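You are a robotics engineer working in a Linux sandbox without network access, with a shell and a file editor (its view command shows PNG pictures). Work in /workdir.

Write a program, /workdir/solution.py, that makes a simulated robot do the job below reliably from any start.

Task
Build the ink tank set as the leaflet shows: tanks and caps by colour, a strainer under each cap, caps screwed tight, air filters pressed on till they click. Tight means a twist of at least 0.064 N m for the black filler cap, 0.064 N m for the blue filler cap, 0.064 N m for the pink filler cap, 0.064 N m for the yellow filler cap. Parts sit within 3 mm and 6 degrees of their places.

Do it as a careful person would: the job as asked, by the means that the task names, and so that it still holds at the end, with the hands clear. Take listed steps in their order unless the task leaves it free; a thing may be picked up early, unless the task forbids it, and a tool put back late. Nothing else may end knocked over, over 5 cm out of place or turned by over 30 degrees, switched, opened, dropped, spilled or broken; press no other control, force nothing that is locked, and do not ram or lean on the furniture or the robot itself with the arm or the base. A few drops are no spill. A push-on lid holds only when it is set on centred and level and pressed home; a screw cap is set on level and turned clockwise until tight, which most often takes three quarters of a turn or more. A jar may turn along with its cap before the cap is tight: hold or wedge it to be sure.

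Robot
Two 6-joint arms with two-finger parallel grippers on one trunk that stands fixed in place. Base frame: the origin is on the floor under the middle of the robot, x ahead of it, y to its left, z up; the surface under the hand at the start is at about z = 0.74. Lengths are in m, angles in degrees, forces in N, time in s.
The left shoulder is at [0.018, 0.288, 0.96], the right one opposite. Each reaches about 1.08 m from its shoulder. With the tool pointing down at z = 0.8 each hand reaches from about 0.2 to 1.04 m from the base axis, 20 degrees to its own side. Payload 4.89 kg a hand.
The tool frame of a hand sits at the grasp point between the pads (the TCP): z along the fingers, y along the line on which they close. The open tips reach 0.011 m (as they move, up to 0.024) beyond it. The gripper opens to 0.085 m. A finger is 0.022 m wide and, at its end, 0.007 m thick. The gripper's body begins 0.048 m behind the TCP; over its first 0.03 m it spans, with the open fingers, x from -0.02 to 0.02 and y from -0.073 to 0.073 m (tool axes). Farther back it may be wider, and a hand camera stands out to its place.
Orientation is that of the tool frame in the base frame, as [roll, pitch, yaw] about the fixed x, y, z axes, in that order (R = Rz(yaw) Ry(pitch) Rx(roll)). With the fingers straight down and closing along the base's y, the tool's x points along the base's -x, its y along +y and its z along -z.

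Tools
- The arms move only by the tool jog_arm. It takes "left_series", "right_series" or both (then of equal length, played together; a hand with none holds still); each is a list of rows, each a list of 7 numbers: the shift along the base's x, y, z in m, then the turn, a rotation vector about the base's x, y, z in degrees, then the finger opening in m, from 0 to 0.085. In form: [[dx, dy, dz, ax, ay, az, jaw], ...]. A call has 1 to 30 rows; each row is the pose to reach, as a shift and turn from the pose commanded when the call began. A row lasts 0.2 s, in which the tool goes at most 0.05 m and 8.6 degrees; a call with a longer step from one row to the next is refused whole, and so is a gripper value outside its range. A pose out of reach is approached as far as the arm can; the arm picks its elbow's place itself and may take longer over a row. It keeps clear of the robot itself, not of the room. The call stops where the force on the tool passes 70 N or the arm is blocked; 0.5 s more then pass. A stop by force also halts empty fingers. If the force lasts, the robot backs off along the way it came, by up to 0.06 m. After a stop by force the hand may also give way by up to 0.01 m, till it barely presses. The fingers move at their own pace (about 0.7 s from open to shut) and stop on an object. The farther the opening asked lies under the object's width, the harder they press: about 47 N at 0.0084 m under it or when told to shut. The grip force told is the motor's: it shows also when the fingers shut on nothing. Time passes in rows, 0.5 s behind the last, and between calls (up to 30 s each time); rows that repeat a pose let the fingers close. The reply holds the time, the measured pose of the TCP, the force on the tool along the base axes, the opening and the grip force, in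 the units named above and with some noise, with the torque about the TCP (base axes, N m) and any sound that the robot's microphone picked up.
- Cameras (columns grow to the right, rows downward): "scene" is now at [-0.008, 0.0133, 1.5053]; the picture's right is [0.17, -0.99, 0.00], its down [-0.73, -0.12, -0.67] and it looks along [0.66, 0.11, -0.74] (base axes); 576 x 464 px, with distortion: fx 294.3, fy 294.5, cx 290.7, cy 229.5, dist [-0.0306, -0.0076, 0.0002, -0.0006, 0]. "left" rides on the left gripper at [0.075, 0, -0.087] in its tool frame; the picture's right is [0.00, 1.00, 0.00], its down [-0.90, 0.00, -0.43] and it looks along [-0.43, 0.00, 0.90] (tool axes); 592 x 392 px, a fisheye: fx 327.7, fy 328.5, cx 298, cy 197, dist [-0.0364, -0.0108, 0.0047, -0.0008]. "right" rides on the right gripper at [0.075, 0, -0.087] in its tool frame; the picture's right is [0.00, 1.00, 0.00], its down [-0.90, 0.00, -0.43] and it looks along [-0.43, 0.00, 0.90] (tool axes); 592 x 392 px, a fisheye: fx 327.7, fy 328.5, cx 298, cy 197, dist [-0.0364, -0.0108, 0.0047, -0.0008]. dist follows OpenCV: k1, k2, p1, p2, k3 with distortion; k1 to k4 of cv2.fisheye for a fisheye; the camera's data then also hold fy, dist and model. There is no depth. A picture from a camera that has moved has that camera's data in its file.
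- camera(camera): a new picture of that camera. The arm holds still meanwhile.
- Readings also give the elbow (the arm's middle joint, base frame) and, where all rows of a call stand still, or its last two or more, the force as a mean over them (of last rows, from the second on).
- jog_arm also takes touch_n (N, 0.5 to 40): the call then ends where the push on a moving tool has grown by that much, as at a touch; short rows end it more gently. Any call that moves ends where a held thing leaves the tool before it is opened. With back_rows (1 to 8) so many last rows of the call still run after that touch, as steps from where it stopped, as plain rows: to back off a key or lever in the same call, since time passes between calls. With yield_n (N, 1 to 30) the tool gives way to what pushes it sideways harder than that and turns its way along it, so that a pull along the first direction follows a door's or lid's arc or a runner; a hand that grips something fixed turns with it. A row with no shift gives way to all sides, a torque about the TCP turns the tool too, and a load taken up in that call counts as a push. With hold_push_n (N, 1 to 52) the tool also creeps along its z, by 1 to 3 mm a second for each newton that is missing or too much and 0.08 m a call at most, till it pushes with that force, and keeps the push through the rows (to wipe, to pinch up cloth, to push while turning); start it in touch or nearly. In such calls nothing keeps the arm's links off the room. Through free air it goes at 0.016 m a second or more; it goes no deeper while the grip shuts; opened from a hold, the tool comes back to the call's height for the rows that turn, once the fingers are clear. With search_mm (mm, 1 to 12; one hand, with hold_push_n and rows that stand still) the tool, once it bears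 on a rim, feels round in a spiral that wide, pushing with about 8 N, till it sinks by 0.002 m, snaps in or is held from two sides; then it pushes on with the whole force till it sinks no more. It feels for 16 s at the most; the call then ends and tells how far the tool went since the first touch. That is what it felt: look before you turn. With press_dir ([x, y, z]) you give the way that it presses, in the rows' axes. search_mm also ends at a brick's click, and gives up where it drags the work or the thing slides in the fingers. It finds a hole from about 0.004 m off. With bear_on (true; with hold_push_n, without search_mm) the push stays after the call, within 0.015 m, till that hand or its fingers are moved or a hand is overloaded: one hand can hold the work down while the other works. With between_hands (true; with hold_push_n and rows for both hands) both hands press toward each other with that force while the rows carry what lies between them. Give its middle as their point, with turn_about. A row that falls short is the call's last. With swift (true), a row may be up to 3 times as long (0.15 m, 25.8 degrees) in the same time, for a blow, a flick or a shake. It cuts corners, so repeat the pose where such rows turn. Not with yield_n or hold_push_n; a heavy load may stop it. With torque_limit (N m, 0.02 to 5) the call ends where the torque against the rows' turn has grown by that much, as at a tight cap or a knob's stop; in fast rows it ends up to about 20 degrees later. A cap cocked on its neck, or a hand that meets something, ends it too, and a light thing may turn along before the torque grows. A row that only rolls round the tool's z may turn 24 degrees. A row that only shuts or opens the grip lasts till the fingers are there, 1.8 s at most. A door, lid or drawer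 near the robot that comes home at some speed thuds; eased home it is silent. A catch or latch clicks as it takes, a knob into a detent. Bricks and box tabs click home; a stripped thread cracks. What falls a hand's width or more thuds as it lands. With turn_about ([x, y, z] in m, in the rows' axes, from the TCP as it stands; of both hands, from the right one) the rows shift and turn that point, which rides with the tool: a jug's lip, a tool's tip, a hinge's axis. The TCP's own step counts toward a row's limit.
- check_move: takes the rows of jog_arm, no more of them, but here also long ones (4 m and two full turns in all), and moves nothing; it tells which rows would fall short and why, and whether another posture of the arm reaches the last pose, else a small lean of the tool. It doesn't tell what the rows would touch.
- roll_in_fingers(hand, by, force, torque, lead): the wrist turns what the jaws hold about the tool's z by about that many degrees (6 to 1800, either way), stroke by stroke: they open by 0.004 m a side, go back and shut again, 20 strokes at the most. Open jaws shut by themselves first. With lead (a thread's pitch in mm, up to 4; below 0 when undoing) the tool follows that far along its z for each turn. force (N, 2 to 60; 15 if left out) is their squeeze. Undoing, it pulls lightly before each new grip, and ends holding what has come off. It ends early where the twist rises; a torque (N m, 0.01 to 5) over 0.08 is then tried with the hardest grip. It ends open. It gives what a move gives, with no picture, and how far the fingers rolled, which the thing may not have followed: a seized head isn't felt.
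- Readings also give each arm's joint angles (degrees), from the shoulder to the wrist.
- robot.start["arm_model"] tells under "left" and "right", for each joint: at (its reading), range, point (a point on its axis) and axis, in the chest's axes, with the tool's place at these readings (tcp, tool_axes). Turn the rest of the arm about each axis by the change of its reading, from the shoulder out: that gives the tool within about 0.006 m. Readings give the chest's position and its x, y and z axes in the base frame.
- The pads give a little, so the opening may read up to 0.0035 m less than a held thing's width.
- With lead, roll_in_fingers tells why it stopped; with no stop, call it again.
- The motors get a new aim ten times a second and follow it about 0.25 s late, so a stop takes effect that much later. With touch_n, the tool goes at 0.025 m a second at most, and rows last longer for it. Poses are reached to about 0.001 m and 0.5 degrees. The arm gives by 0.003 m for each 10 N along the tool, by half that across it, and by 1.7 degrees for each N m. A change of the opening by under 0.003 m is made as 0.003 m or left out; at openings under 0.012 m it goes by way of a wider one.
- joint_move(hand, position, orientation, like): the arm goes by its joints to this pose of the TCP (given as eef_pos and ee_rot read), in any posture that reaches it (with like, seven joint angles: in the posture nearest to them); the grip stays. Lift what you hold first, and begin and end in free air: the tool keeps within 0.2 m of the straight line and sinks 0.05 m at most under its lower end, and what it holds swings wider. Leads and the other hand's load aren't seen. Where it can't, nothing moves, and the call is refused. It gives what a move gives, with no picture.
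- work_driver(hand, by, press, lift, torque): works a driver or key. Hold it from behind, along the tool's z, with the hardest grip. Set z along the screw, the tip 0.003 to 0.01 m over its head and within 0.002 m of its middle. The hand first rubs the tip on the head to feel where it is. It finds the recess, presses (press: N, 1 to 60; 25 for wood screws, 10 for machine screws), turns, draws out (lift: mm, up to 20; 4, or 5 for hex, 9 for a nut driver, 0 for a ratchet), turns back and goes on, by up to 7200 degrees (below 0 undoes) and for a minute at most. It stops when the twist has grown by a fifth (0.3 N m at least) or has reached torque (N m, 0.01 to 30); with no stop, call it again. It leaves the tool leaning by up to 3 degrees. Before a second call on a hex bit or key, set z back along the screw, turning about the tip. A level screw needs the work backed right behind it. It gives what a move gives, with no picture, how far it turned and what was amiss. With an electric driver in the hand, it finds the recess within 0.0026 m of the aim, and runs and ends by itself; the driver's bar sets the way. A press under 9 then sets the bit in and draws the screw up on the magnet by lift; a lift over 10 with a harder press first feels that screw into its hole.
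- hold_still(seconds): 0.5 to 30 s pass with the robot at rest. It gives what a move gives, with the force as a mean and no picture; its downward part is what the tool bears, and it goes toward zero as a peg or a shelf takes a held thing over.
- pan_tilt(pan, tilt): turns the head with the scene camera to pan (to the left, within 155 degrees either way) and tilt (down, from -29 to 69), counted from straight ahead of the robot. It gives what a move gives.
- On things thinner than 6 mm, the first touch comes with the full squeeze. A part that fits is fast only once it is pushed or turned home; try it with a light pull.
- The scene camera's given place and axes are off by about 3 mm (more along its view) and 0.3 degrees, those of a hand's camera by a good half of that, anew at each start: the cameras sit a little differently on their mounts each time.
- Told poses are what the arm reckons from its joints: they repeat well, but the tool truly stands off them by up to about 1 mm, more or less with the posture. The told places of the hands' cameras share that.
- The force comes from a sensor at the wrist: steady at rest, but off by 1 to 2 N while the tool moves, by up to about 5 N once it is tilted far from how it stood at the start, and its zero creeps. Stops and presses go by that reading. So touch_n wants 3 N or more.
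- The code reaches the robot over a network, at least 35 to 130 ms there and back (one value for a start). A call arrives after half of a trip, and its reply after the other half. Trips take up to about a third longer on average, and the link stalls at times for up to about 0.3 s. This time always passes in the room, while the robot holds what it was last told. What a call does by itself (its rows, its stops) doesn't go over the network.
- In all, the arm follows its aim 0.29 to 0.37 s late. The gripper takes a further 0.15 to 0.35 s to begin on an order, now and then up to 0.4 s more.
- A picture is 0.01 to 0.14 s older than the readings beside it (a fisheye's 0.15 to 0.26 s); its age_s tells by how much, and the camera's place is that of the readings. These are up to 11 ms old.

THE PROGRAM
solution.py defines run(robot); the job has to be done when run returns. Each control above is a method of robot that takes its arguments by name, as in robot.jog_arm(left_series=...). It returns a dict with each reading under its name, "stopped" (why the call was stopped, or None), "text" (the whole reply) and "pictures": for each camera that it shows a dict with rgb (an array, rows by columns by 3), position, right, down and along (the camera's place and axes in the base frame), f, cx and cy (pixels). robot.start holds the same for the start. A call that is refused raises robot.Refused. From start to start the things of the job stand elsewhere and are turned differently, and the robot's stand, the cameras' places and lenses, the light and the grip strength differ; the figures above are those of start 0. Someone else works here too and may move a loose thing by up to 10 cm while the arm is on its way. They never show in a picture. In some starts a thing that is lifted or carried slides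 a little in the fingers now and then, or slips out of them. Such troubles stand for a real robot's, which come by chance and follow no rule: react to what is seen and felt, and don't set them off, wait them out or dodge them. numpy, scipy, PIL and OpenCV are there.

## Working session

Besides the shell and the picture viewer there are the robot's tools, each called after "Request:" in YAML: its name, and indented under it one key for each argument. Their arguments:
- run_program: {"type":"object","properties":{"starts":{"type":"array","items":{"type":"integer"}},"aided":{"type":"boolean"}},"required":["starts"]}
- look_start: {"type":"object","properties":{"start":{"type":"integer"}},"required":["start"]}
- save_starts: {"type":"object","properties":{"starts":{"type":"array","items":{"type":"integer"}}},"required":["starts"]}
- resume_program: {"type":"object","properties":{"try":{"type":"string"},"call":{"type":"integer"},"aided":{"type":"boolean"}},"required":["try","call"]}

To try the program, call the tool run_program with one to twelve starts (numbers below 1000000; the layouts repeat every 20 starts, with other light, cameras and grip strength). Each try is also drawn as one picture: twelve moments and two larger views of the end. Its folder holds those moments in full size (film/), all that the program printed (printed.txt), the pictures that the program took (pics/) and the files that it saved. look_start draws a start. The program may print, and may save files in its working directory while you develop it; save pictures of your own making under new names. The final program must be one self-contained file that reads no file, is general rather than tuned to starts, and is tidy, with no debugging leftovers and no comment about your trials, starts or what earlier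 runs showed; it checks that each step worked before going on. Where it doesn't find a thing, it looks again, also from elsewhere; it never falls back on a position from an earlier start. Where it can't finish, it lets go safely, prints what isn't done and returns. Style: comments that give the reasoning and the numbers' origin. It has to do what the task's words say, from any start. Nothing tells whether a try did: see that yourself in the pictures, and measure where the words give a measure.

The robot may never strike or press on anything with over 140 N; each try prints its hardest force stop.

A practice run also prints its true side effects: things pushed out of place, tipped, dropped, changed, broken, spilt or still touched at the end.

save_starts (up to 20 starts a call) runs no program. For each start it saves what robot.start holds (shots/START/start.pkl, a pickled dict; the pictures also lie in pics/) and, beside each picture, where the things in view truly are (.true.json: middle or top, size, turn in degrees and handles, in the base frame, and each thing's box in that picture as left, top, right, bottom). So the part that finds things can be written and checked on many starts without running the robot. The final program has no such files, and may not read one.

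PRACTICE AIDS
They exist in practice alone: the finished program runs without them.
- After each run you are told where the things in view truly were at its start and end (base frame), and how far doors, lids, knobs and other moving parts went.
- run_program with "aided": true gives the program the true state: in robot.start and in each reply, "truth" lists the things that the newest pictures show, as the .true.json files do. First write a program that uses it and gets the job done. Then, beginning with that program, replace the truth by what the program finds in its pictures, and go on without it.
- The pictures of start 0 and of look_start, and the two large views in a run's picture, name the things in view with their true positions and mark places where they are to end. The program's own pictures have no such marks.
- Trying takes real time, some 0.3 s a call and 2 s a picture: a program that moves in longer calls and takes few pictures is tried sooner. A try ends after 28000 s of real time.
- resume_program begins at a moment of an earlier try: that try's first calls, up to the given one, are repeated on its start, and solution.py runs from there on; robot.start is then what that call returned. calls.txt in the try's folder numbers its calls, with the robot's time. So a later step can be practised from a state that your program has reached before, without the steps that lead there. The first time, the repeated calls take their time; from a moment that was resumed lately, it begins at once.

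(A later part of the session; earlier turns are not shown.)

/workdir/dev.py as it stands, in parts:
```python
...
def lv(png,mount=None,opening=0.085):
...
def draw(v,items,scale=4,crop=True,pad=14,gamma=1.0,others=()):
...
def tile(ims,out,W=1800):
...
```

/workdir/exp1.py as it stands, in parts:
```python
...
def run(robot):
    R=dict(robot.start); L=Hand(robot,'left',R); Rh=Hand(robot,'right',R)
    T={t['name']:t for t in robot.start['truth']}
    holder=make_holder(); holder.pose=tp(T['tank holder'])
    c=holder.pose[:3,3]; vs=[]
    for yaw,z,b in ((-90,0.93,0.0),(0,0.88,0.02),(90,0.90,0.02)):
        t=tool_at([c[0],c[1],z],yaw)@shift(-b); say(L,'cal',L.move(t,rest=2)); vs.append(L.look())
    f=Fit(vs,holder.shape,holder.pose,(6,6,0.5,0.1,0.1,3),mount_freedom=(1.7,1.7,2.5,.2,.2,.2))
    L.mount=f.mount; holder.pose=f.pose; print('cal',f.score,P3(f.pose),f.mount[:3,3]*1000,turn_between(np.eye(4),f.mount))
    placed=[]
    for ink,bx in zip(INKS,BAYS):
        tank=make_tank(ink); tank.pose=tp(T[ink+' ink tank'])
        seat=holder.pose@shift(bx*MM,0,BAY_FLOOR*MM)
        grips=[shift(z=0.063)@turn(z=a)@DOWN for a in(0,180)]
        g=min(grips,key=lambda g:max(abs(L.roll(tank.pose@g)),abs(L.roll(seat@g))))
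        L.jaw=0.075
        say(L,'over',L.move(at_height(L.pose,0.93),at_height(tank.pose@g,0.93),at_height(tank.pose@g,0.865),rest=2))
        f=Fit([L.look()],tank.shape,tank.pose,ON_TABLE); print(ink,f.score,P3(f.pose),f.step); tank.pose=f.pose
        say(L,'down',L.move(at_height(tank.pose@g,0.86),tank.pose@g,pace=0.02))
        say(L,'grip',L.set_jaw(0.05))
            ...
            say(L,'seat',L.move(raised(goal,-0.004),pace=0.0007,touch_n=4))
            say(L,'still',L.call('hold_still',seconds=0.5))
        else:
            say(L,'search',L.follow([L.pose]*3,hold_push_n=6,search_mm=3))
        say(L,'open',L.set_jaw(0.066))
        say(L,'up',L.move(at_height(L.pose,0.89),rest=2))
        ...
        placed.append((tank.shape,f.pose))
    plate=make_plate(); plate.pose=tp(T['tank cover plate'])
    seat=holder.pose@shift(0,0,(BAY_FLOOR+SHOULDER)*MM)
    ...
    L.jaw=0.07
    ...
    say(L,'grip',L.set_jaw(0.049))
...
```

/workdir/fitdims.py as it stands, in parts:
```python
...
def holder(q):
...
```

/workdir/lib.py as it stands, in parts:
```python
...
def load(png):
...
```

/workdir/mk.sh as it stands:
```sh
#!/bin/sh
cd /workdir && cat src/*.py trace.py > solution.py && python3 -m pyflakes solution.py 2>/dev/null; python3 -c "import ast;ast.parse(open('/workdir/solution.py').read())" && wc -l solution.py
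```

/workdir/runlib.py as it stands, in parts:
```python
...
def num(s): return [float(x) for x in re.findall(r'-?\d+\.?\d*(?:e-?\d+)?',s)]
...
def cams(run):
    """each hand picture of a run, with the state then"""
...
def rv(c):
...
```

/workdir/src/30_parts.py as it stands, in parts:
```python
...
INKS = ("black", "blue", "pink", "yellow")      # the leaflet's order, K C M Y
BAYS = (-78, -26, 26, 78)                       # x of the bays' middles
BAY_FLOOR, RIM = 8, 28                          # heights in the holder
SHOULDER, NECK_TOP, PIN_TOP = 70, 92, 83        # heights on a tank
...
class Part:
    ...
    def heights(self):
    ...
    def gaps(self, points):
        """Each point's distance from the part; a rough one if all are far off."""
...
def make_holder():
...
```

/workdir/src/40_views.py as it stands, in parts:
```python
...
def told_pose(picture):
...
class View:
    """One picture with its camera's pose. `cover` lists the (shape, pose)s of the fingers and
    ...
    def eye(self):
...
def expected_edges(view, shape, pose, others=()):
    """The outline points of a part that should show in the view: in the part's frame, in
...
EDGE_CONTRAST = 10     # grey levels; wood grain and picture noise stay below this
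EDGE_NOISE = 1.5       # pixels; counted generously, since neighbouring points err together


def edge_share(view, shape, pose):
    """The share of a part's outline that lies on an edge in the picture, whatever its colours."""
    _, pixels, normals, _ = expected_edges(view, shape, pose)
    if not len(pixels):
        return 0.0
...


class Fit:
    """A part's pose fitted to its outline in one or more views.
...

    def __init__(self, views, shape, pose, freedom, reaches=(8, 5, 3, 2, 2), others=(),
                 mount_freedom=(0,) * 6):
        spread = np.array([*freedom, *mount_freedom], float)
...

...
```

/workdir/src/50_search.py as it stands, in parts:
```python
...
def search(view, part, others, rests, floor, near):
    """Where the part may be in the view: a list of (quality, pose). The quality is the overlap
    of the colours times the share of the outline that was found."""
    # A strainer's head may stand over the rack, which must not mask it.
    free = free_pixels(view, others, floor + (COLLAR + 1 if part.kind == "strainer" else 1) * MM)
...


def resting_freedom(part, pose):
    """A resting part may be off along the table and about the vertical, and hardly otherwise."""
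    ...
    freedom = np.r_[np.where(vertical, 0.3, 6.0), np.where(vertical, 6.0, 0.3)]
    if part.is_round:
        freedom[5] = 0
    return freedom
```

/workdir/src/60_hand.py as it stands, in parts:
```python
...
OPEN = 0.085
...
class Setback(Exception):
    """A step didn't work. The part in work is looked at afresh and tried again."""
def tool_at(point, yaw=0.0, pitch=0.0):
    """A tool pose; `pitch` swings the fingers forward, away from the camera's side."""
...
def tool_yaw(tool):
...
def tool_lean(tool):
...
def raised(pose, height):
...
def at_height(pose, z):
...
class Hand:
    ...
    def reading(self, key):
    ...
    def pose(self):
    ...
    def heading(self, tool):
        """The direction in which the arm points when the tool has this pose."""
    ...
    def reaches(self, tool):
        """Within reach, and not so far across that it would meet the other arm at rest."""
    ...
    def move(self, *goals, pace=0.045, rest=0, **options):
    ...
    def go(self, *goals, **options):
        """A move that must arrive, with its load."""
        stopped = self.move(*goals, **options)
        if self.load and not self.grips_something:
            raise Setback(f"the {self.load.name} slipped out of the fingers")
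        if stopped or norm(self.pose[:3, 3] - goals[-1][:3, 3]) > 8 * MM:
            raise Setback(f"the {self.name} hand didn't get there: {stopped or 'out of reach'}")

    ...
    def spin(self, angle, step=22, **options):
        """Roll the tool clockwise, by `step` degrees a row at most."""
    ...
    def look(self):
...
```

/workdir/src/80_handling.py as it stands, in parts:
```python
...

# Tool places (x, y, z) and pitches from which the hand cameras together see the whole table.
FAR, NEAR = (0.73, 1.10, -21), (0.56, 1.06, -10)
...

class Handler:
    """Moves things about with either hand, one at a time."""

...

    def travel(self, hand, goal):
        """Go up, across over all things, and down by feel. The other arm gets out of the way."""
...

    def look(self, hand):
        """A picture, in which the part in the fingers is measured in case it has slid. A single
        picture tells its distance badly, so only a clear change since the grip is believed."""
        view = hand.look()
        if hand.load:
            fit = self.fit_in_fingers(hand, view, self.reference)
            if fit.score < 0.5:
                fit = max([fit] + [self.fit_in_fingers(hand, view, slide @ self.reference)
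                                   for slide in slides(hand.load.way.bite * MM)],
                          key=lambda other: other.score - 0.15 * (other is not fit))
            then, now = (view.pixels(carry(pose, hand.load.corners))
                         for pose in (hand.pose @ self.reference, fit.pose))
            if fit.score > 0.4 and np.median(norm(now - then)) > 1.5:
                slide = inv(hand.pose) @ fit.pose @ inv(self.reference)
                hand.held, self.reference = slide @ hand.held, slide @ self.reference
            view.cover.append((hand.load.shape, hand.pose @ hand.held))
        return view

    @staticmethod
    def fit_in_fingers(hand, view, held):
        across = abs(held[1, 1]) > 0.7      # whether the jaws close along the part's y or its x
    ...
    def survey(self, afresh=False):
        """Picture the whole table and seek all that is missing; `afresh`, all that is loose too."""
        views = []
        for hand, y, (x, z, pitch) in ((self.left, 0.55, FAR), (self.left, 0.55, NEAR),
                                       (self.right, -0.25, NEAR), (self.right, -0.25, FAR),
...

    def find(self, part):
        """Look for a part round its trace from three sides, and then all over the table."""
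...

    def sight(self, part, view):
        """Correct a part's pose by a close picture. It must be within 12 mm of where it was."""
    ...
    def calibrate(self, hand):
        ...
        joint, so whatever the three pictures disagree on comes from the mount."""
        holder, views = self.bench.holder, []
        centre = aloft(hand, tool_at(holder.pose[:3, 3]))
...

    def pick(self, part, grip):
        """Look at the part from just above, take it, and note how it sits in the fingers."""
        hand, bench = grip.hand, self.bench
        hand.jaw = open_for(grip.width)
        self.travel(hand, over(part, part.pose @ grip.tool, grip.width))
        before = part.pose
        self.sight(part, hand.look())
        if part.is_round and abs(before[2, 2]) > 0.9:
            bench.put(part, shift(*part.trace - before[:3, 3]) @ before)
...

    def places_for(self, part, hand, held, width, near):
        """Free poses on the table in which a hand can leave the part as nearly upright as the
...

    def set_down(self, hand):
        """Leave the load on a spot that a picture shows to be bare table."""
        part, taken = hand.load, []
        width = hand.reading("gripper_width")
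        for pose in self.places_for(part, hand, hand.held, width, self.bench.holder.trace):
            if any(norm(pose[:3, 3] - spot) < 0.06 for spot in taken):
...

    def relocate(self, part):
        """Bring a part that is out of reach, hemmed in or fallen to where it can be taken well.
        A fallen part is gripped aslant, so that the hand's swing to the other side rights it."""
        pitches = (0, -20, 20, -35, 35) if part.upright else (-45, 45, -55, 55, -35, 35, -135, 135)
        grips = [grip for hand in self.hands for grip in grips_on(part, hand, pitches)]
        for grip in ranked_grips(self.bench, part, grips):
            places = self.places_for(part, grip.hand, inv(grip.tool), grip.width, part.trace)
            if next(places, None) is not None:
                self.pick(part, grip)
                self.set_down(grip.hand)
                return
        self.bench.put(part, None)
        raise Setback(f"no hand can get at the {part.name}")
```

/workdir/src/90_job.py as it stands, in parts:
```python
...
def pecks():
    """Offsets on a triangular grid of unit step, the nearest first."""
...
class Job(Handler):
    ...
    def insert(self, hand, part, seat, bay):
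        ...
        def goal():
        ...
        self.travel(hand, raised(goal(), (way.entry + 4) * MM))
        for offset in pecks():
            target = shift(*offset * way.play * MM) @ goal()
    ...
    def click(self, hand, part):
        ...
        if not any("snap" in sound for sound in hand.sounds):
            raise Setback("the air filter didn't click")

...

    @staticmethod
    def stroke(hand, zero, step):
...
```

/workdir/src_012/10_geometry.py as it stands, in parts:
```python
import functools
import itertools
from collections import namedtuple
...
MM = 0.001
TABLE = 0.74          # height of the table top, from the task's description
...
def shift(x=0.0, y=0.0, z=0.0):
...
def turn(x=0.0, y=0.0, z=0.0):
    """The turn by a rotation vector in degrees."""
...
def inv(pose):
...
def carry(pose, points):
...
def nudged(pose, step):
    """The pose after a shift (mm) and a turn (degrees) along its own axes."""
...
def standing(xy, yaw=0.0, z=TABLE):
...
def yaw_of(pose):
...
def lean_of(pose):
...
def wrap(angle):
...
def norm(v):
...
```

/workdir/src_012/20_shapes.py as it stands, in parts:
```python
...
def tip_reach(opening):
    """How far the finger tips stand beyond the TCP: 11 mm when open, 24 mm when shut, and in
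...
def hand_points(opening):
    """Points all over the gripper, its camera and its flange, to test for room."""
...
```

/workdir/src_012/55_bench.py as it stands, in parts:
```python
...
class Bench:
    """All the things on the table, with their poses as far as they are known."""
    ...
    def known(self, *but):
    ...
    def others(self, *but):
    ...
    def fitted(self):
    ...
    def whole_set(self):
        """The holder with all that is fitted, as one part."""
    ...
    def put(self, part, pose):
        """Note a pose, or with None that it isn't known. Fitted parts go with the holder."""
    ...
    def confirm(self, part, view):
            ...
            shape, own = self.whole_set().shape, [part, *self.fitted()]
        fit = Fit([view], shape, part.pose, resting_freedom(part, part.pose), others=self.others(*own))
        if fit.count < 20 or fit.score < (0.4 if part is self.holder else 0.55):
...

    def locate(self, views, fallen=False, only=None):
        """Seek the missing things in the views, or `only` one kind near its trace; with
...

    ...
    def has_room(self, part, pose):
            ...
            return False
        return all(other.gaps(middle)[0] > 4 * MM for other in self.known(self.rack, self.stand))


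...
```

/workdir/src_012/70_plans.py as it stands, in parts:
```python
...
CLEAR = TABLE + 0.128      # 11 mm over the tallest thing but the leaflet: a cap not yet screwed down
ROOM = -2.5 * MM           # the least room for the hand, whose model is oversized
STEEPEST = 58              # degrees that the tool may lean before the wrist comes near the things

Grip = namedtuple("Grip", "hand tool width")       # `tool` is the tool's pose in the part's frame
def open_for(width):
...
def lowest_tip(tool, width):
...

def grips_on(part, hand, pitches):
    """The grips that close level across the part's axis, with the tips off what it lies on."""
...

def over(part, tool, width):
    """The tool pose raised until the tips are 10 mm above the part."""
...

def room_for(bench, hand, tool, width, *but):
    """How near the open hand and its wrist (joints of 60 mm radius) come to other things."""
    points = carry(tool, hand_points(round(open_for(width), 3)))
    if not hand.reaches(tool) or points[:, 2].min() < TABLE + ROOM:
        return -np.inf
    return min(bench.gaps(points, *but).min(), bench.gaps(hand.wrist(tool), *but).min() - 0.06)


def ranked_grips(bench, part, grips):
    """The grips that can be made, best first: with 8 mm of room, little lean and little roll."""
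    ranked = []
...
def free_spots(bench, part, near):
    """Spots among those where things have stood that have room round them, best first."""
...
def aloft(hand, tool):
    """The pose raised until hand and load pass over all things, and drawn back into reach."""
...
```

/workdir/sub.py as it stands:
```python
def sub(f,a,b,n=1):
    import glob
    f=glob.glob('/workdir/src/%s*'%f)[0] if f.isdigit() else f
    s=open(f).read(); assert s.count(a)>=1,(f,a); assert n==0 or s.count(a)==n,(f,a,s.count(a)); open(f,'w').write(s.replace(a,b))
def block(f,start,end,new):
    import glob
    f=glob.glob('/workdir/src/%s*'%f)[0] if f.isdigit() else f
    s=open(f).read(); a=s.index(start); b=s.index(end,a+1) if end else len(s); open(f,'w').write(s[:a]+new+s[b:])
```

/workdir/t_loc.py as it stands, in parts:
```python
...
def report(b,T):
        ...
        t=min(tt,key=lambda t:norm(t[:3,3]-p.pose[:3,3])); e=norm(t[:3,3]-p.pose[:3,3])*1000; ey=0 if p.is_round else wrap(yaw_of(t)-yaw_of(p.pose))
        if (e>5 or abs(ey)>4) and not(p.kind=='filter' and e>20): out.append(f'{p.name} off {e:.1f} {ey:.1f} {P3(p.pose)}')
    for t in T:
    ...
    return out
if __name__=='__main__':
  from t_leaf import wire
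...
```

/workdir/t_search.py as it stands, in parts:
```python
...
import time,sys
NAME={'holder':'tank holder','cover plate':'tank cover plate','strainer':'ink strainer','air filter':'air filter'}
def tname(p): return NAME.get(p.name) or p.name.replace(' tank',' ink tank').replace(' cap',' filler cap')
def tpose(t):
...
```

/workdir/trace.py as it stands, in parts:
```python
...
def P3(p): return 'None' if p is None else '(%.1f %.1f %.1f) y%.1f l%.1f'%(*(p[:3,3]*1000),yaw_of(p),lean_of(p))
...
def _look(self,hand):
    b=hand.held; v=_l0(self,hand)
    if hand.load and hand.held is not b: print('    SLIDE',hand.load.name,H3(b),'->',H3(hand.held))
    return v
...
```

```bash
cd /workdir && export OMP_NUM_THREADS=1 OPENBLAS_NUM_THREADS=1 && cat > t_survey.py <<'E'
from dev import *
import time,sys,os
def tname(p): return {'holder':'tank holder','plate':'tank cover plate','strainer':'ink strainer','filter':'air filter'}.get(p.kind) or p.name.replace('tank','ink tank').replace('cap','filler cap')
def tpose(t):
    return standing(t['centre'][:2],t['yaw'])
def truth(s):
    S={}
    for f in glob.glob(f'shots/{s%20}/pics/*.true.json'):
        for t in json.load(open(f))['things']: S[(t['name'],tuple(t['centre']))]=t
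    return list(S.values())
def report(b,T):
    out=[]
    for p in b.parts:
        tt=[tpose(t) for t in T if t['name']==tname(p)]
        if p.pose is None: out.append(p.name+' MISSING'); continue
        if not tt: continue
        if lean_of(p.pose)>10: out.append(p.name+' LYING')
        t=min(tt,key=lambda t:norm(t[:2,3]-p.pose[:2,3])); e=norm(t[:2,3]-p.pose[:2,3])*1000; ey=0 if p.is_round else wrap(yaw_of(t)-yaw_of(p.pose))
        if (e>(15 if p.kind=='holder' else 7) or abs(ey)>4) and not(p.is_round and e>20): out.append(f'{p.name} off {e:.1f} {ey:.1f}')
    for t in T:
        if not any(p.pose is not None and norm(p.pose[:2,3]-tpose(t)[:2,3])<0.015 for p in b.parts): out.append('unseen '+t['name']+str(t['centre']))
    return out
def survey_views(run):
    F=sorted(glob.glob(f'{run}/pics/0[0-9][0-9]_*.png'))[3:10]
    return [lv(f) for f in F]
if __name__=='__main__':
  for run in sys.argv[1:]:
    s=int(run.split('start')[1]); vs=survey_views(run); b=Bench(); t0=time.time(); b.locate(vs,fallen=bool(os.environ.get('FALLEN')))
    print(s,'%.1fs'%(time.time()-t0),report(b,truth(s)),flush=True)
E
(python3 t_survey.py runs/014_start30 runs/014_start31 runs/010_start2[0-4] > v/o1.txt 2>&1 &); python3 t_survey.py runs/014_start32 runs/014_start33 runs/010_start2[5-9] > v/o2.txt 2>&1; sleep 20; cat v/o1.txt v/o2.txt
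```

```text
30 42.7s ['strainer off 8.5 0.0']
31 43.7s []
20 45.2s []
21 40.3s []
22 38.2s ['blue tank off 5.1 -6.5']
23 43.2s []
24 43.9s ['pink tank off 8.8 -0.0']
32 44.5s []
33 44.9s []
25 45.7s ['cover plate off 53.0 0.1', 'unseen tank cover plate[0.874, 0.388, 0.754]']
26 43.2s []
27 42.6s []
28 44.3s []
29 42.5s []
```

```bash
cd /workdir && export OMP_NUM_THREADS=1 OPENBLAS_NUM_THREADS=1 && cat > t_bt.py <<'E'
from t_survey import *
vs=survey_views('runs/010_start25'); b=Bench(); b.groups=b.groups[:2]; b.locate(vs)
p=b.plate; ims=[]
for v in vs:
    if not v.fisheye: continue
    r=search(v,p,b.others(),p.rests[:1],TABLE,None)
    print([('%.2f'%q,P3(x)) for q,x in r])
    ims.append(draw(v,[(p.shape,x) for q,x in r[:1]],1,crop=False))
tile(ims,'v/a.png')
E
python3 t_bt.py
```

```text
[('0.01', '(579.6 866.5 752.0) yaw 57.18 lean 0.01'), ('0.01', '(579.8 866.3 752.0) yaw -123.15 lean 0.01')]
[]
[]
[('0.14', '(849.2 431.5 752.0) yaw -64.85 lean 0.03')]
[('0.01', '(698.6 859.4 752.0) yaw 128.04 lean 0.00'), ('0.01', '(692.9 858.6 752.0) yaw -48.38 lean 0.00'), ('0.27', '(849.6 435.0 752.0) yaw -65.12 lean 0.01'), ('0.09', '(886.0 398.8 752.0) yaw 127.59 lean 0.00')]
[]
```

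View /workdir/v/a.png

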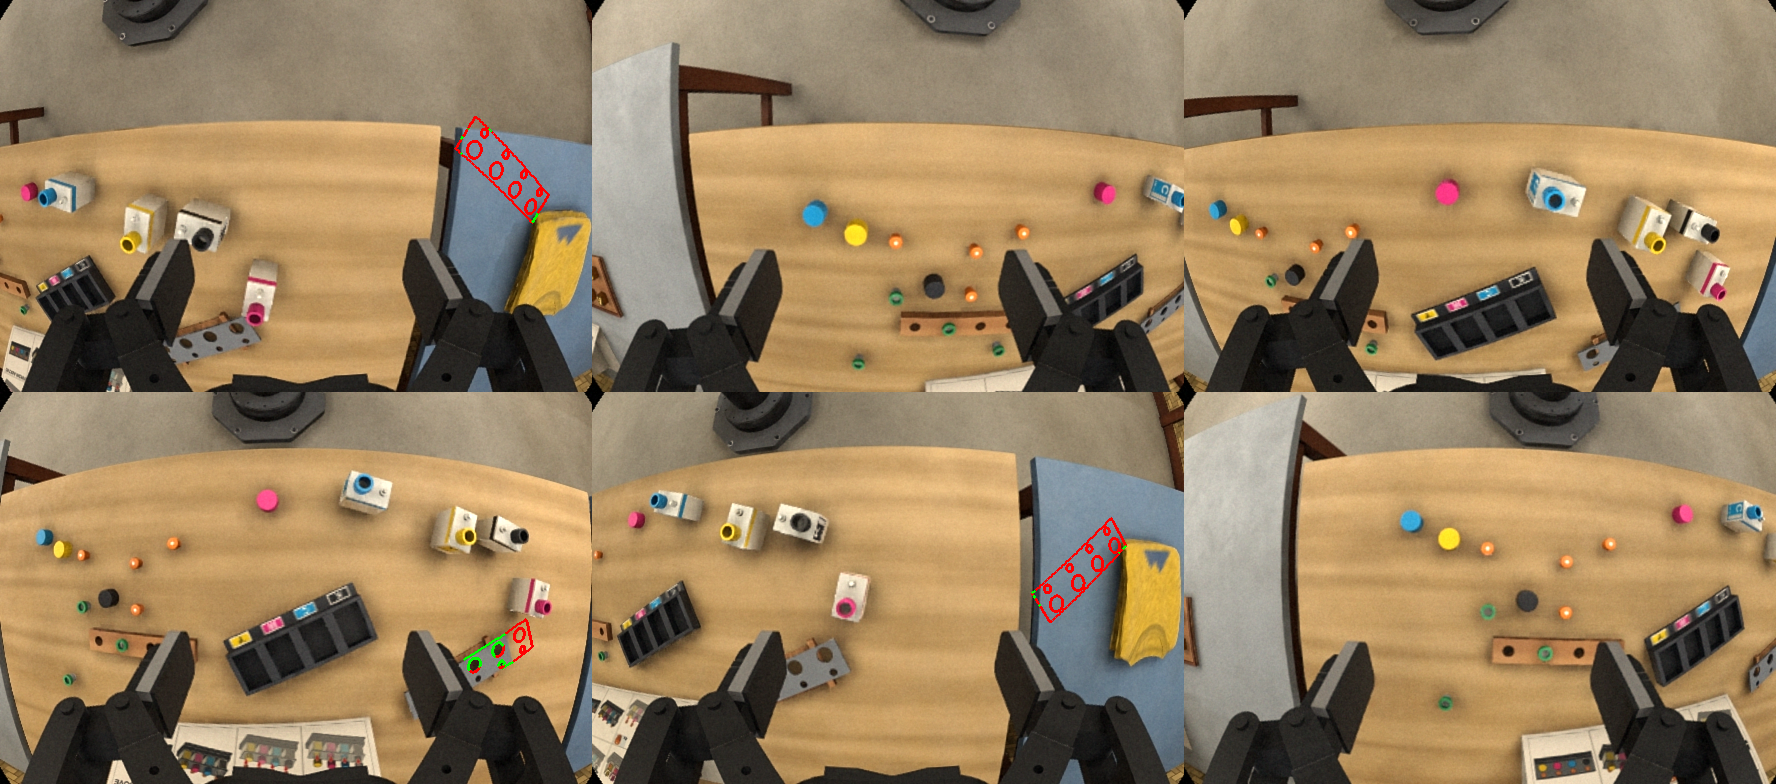

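```bash
cd /workdir && export OMP_NUM_THREADS=1 OPENBLAS_NUM_THREADS=1 && cat > t_cal2.py <<'E'
from runlib import *
import sys,time
rng=np.random.default_rng(1)
h=make_holder()
res={}
for run in sys.argv[1:]:
    L=open(run+'/printed.txt').read().split('\n')
    C=[c for c in cams(run) if 'calibrate' in c['who']][:3]
    l=[x for x in L if 'fit calibrate' in x][0]; v=num(l.split(']')[1]); H=standing(np.array(v[:2])*MM,v[3])
    M=np.eye(4); M[:3]=np.reshape(num([x for x in L if x.startswith('    mount')][0]),(3,4))
    vs=[rv(c) for c in C]
    for k in range(12):
        err=nudged(np.eye(4),np.r_[rng.normal(0,2.2,3),rng.normal(0,.2,3)]); H0=nudged(H,[*rng.normal(0,4,2),0,0,0,rng.normal(0,1)])
        for name in ('wide','wide2','mean'):
            for v in vs: v.pose=v.tool@M@err
            if name=='mean':
                ps=[]; cur=H0
                for v in vs:
                    fs=[Fit([v],h.shape,cur,resting_freedom(h,cur),r) for r in ((8,5,3,2,2),(18,12,8,5,3,2,2))]
                    f=max(fs,key=lambda f:f.score); res.setdefault('single',[]).append(f.score>0.55); res.setdefault('single8',[]).append(fs[0].score>0.55); cur=f.pose; ps.append(cur)
                start=standing(np.mean([p[:2,3] for p in ps],0),yaw_of(cur)); r=(12,8,5,3,2,2)
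            else: start=H0; r=(16,12,8,5,3,2,2) if name=='wide' else (20,20,14,10,7,5,3,2,2)
            f=Fit(vs,h.shape,start,(6,6,0.5,0.1,0.1,3),r,mount_freedom=(2,2,2.5,.2,.2,.2))
            e=norm((M@err@f.mount)[:3,3]-M[:3,3])*1000
            res.setdefault(name,[]).append((f.score,e))
for k,v in res.items():
    v=np.array(v,float)
    print(k,v.mean(0), '' if v.ndim==1 else ('bad',(v[:,1]>1.5).sum(),len(v),v[v[:,1]>1.5].round(2).tolist()))
E
(python3 t_cal2.py runs/014_start30 runs/014_start31 > v/o1.txt 2>&1 &) ; python3 t_cal2.py runs/014_start32 runs/014_start33; sleep 3; cat v/o1.txt
```

```text
wide [0.79 1.66] ('bad', np.int64(11), 24, [[0.84, 1.86], [0.83, 1.54], [0.5, 7.86], [0.8, 1.58], [0.77, 1.74], [0.83, 1.58], [0.8, 1.79], [0.81, 1.6], [0.81, 2.26], [0.82, 1.68], [0.81, 1.55]])
wide2 [0.81 1.42] ('bad', np.int64(11), 24, [[0.84, 1.86], [0.83, 1.54], [0.82, 2.0], [0.8, 1.58], [0.77, 1.75], [0.82, 1.58], [0.8, 1.79], [0.81, 1.6], [0.81, 2.26], [0.82, 1.67], [0.81, 1.55]])
single 0.9583333333333334 
single8 0.8472222222222222 
mean [0.81 1.42] ('bad', np.int64(11), 24, [[0.84, 1.85], [0.83, 1.54], [0.82, 2.0], [0.8, 1.58], [0.78, 1.74], [0.83, 1.58], [0.8, 1.78], [0.81, 1.6], [0.8, 2.26], [0.82, 1.67], [0.81, 1.55]])
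wide [0.75 1.54] ('bad', np.int64(10), 24, [[0.73, 1.52], [0.71, 1.65], [0.46, 5.33], [0.8, 1.69], [0.83, 1.53], [0.81, 1.74], [0.8, 1.83], [0.76, 2.34], [0.77, 1.88], [0.79, 1.64]])
wide2 [0.76 1.4 ] ('bad', np.int64(10), 24, [[0.73, 1.52], [0.71, 1.65], [0.75, 1.92], [0.8, 1.69], [0.83, 1.53], [0.81, 1.74], [0.8, 1.83], [0.76, 2.34], [0.77, 1.88], [0.79, 1.64]])
single 0.9583333333333334 
single8 0.875 
mean [0.76 1.4 ] ('bad', np.int64(10), 24, [[0.73, 1.52], [0.71, 1.65], [0.75, 1.92], [0.8, 1.69], [0.83, 1.53], [0.81, 1.74], [0.8, 1.83], [0.76, 2.34], [0.77, 1.88], [0.79, 1.64]])
```

```bash
cd /workdir && export OMP_NUM_THREADS=1 OPENBLAS_NUM_THREADS=1 && cp -r src src_014 && python3 - <<'E'
from sub import sub, block
# ---- views
sub('40','''def edge_share(view, shape, pose):''','''def edge_share(view, shape, pose, others=()):''')
sub('40','''    _, pixels, normals, _ = expected_edges(view, shape, pose)
''','''    _, pixels, normals, _ = expected_edges(view, shape, pose, others)
''')
sub('40','''EDGE_NOISE = 1.5       # pixels; counted generously, since neighbouring points err together
''','''EDGE_NOISE = 1.5       # pixels; counted generously, since neighbouring points err together
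NARROW, WIDE = (8, 5, 3, 2, 2), (20, 20, 14, 10, 7, 5, 3, 2, 2)      # a fit's reach, round by round
''')
sub('40','''reaches=(8, 5, 3, 2, 2), others=(),
                 mount_freedom=(0,) * 6):''','''reaches=NARROW, others=(),
                 mount_freedom=(0,) * 6):''')
# ---- bench
block('55','''        fit = Fit([view], shape, part.pose, resting''','''    def locate(''','''        others = self.others(*own)
        fit = Fit([view], shape, part.pose, resting_freedom(part, part.pose), NARROW, others)
        if fit.score < 0.7:
            fit = max(fit, Fit([view], shape, part.pose, resting_freedom(part, part.pose), WIDE, others),
                      key=lambda other: other.score)
        if fit.count < 20 or fit.score < (0.4 if part is self.holder else 0.55):
            return False
        if part in (self.holder, self.plate):       # these look much the same a bay farther on
            here, *beside = (edge_share(view, shape, fit.pose @ shift(bays * PITCH * MM), others)
                             for bays in (0, -1, 1))
            if max(beside) > here + 0.04:
                return False
        self.put(part, fit.pose)
        return True

''')
sub('30','''BAYS = (-78, -26, 26, 78)                       # x of the bays' middles
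''','''BAYS, PITCH = (-78, -26, 26, 78), 52            # x of the bays' middles, and their spacing
''')
sub('55','''        return all(other.gaps(middle)[0] > 4 * MM for other in self.known(self.rack, self.stand))
''','''        supports = (self.rack, self.stand) if lean_of(pose) < 20 else ()
        return all(other.gaps(middle)[0] > 4 * MM for other in self.known(*supports))
''')
# ---- hand
sub('60','''        stopped = self.move(*goals, **options)
        if self.load and''','''        stopped = self.move(*goals, **options)
        if not stopped and norm(self.pose[:3, 3] - goals[-1][:3, 3]) > 3 * MM:
            stopped = self.move(goals[-1], **options)       # the arm was still giving at the start
        if self.load and''')
# ---- plans
sub('70','''STEEPEST = 58              # degrees that the tool may lean before the wrist comes near the things
''','')
block('70','def grips_on','def over','''def may_lean(tool):
    """At 58 degrees the wrist comes near the table, and at 41 to its own side the camera does."""
    return tool_lean(tool) < 58 and tool[2, 0] > -np.sin(np.radians(41))


def grips_on(part, hand, pitches):
    """The grips that close level across the part's axis, with the tips off what it lies on."""
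    way = part.way
    floor = part.heights.min() if part.is_round else TABLE
    for yaw, pitch in itertools.product(range(0, 360, 15 if part.is_round else 90), pitches):
        width = way.widths[yaw % 180 != 0] * MM
        if open_for(width) > OPEN:
            continue
        tool = part.pose @ tool_at([0, 0, way.grip * MM], yaw, pitch) \\
            @ shift(z=way.bite * MM - tip_reach(width))
        if abs(tool[2, 1]) < 0.12 and may_lean(tool):
            tool = raised(tool, max(0, floor + 1.8 * MM - lowest_tip(tool, width)))
            if part.gaps(carry(tool, hand_points(round(open_for(width), 3)))).min() > 0:
                yield Grip(hand, inv(part.pose) @ tool, width)


''')
block('70','def room_for','def ranked_grips','''def room_for(bench, hand, tool, width, *but):
    """How near the open hand and its wrist (joints of 60 mm radius) come to other things."""
    if not hand.reaches(tool):
        return -np.inf
    points, wrist = carry(tool, hand_points(round(open_for(width), 3))), hand.wrist(tool)
    return min(bench.gaps(points, *but).min(), bench.gaps(wrist, *but).min() - 0.06,
               wrist[:, 2].min() - TABLE - 0.06)


''')
# ---- handling
block('80','# Tool places','class Handler','''# Tool places (x, z) and pitches from which the hand cameras see the table. The fingers hide a
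# strip on either side, so the far places are closer together than the pictures are wide.
FAR, NEAR = (0.73, 1.10, -21), (0.56, 1.06, -10)
IN_FINGERS = (2, 0.6, 4, 0.5, 5, 0.5)      # how a part can slide between the pads (mm, degrees)
SLANTS = range(-150, 151, 5)               # pitches to try on a fallen part


def slides(bite):
    """First guesses at a part's move between the pads, in the tool's frame, the likeliest first:
    out along the fingers, across them, and about the pads."""
    pads = shift(z=tip_reach(0) - bite)
    return [shift(x * MM, 0, z * MM) @ pads @ turn(y=tilt) @ inv(pads)
            for tilt, (x, z) in itertools.product((0, -15, 15),
                                                  ((0, 0), (0, 6), (0, 12), (-6, 0), (6, 0)))]


''')
block('80','''    def look(self, hand):''','''    @staticmethod''','''    def look(self, hand):
        """A picture, in which the part in the fingers is measured in case it has slid. What lies
        behind it can mislead a fit, so a slide is believed only if the old outline has gone."""
        view = hand.look()
        if hand.load:
            shape = hand.load.shape
            best = edge_share(view, shape, hand.pose @ self.reference)
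            if best < 0.75:
                best, now = max(best + 0.15, 0.6), hand.pose @ self.reference
                for slide in slides(hand.load.way.bite * MM):
                    pose = self.fit_in_fingers(hand, view, slide @ self.reference).pose
                    share = edge_share(view, shape, pose)
                    if share > best:
                        best, now = share + 0.05, pose
                slide = inv(hand.pose) @ now @ inv(self.reference)
                hand.held, self.reference = slide @ hand.held, slide @ self.reference
            view.cover.append((shape, hand.pose @ hand.held))
        return view

''')
block('80','''        views = []
        for hand, y, (x, z, pitch)''','''    def find(''','''        left, right, bench, views = self.left, self.right, self.bench, []
        for hand, y, (x, z, pitch) in ((right, -0.25, NEAR), (right, -0.28, FAR), (right, -0.08, FAR),
                                       (left, 0.55, NEAR), (left, 0.55, FAR), (left, 0.34, FAR),
                                       (left, 0.12, FAR), (left, 0.12, NEAR)):
            if not hand.load:
                hand.jaw = OPEN
            self.travel(hand, aloft(hand, tool_at([x, y, z], 0, pitch)))
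            views.append(self.look(hand))
            if len(views) == 1 and bench.leaflet.pose is None:      # both arms are out of its way
                picture = self.robot.camera(camera="scene")["pictures"]["scene"]
                views.append(View(picture, told_pose(picture)))
        if afresh:
            for part in bench.known(bench.leaflet, bench.stand, *bench.fitted()):
                bench.put(part, None)
        bench.locate(views)
        if afresh:
            bench.locate(views, fallen=True)

''')
block('80','''        holder, views = self.bench.holder, []''','''    def pick(''','''        bench, holder = self.bench, self.bench.holder
        centre = aloft(hand, tool_at(holder.trace))
        self.travel(hand, tool_at(centre[:3, 3], hand.heading(centre) - 100))
        views = [hand.look()]
        for _ in range(2):
            hand.spin(-100)
            hand.go(hand.aim, rest=1)
            views.append(hand.look())
        fit = Fit(views, bench.whole_set().shape, holder.pose, (6, 6, 0.5, 0.1, 0.1, 3), WIDE,
                  bench.others(holder, *bench.fitted()), mount_freedom=(2, 2, 2.5, 0.2, 0.2, 0.2))
        if fit.score < 0.55:
            bench.put(holder, None)
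            raise Setback("the holder isn't where it was")
        hand.mount, hand.calibrated = hand.mount @ fit.mount, True
        bench.put(holder, fit.pose)

''')
sub('80','''        hand.jaw = open_for(grip.width)
        self.travel(hand, over(''','''        hand.jaw = open_for(grip.width)
        if part is bench.plate:     # its ends show only from higher up
            self.travel(hand, aloft(hand, part.pose @ grip.tool))
            self.sight(part, hand.look())
        self.travel(hand, over(''')
block('80','''    def places_for(''','''    def set_down(''','''    def rightings(self, part):
        """The grips with which a hand can take the part and stand it up, best first. A fallen
        part is gripped aslant, so that the hand's swing to the other side rights it."""
        pitches = (0, -20, 20, -35, 35) if part.upright else SLANTS
        return ranked_grips(self.bench, part, [
            grip for hand in self.hands for grip in grips_on(part, hand, pitches)
            if may_lean(grip.tool)])

    def places_for(self, part, grip):
        """Free poses on the table, within easy reach of the left hand, in which the grip can leave
        the part: upright, or else lying so that it can be righted from there."""
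        bench, hand = self.bench, grip.hand
        for rest in [np.eye(4)] + part.rests[:0:-1]:
            tool = rest @ grip.tool
            if not may_lean(tool) or abs(tool[2, 1]) > 0.2 or lean_of(rest) > 135:
                continue
            for spot in free_spots(bench, part, bench.holder.trace):
                down = tool_at([*spot, CLEAR])
                if not self.left.reaches(shift(0.03) @ down) or spot[1] < -0.15:
                    continue
                for swing in (0, 180, 90, -90):
                    there = copy.copy(part)
                    there.pose = standing(spot, hand.heading(down) + swing - tool_yaw(tool)) @ rest
                    if room_for(bench, hand, there.pose @ grip.tool, grip.width, part) > 2 * MM \\
                            and bench.gaps(carry(there.pose, part.corners), part).min() > 15 * MM \\
                            and (there.upright or self.rightings(there)):
                        yield there.pose
                        break

''')
sub('80','''        width = hand.reading("gripper_width")
        for pose in self.places_for(part, hand, hand.held, width, self.bench.holder.trace):''','''        for pose in self.places_for(part, Grip(hand, inv(hand.held), hand.reading("gripper_width"))):''')
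block('80','''    def relocate(''','','''    def relocate(self, part):
        """Bring a part that is out of reach, hemmed in or fallen to where it can be taken well.
        One that can't be righted where it lies, or is upside down, is first laid elsewhere."""
        grips = self.rightings(part) or ranked_grips(
            self.bench, part, [grip for hand in self.hands for grip in grips_on(part, hand, SLANTS)])
        for grip in grips:
            if next(self.places_for(part, grip), None) is not None:
                self.pick(part, grip)
                self.set_down(grip.hand)
                return
        self.bench.put(part, None)
        raise Setback(f"no hand can get at the {part.name}")
''')
sub('10','import functools\n','import copy\nimport functools\n')
# ---- insert
block('90','''        for offset in pecks():''','''        if part.is_round:
            seat = shift(*carry(inv''','''        offsets = pecks()
        for _ in range(len(offsets)):
            target = shift(*offsets.pop(0) * way.play * MM) @ goal()
            start = raised(target, (way.entry + 3) * MM)
            if norm(hand.aim[:3, 3] - start[:3, 3]) > 1.5 * MM:
                hand.go(at_height(hand.aim, start[2, 3]), start, pace=0.01, rest=1)
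            hand.move(raised(target, -5 * MM), pace=0.0012, touch_n=4)
            if not hand.grips_something:
                raise Setback(f"the {part.name} slipped out of the fingers")
            if hand.pose[2, 3] > goal()[2, 3] + 2.8 * MM:
                before = goal()
                self.look(hand)         # a part that has slid in the fingers stops the hand higher
                if norm(goal()[:3, 3] - before[:3, 3]) > 1 * MM:
                    offsets = pecks()
            if hand.pose[2, 3] <= goal()[2, 3] + 2.8 * MM:
                break
        else:
            raise Setback(f"the {part.name} doesn't go in")
''')
sub('trace.py',"if hand.load and hand.held is not b:","if hand.load and not np.allclose(hand.held,b,atol=1e-5):")
E
./mk.sh
```

```text
1782 solution.py
```

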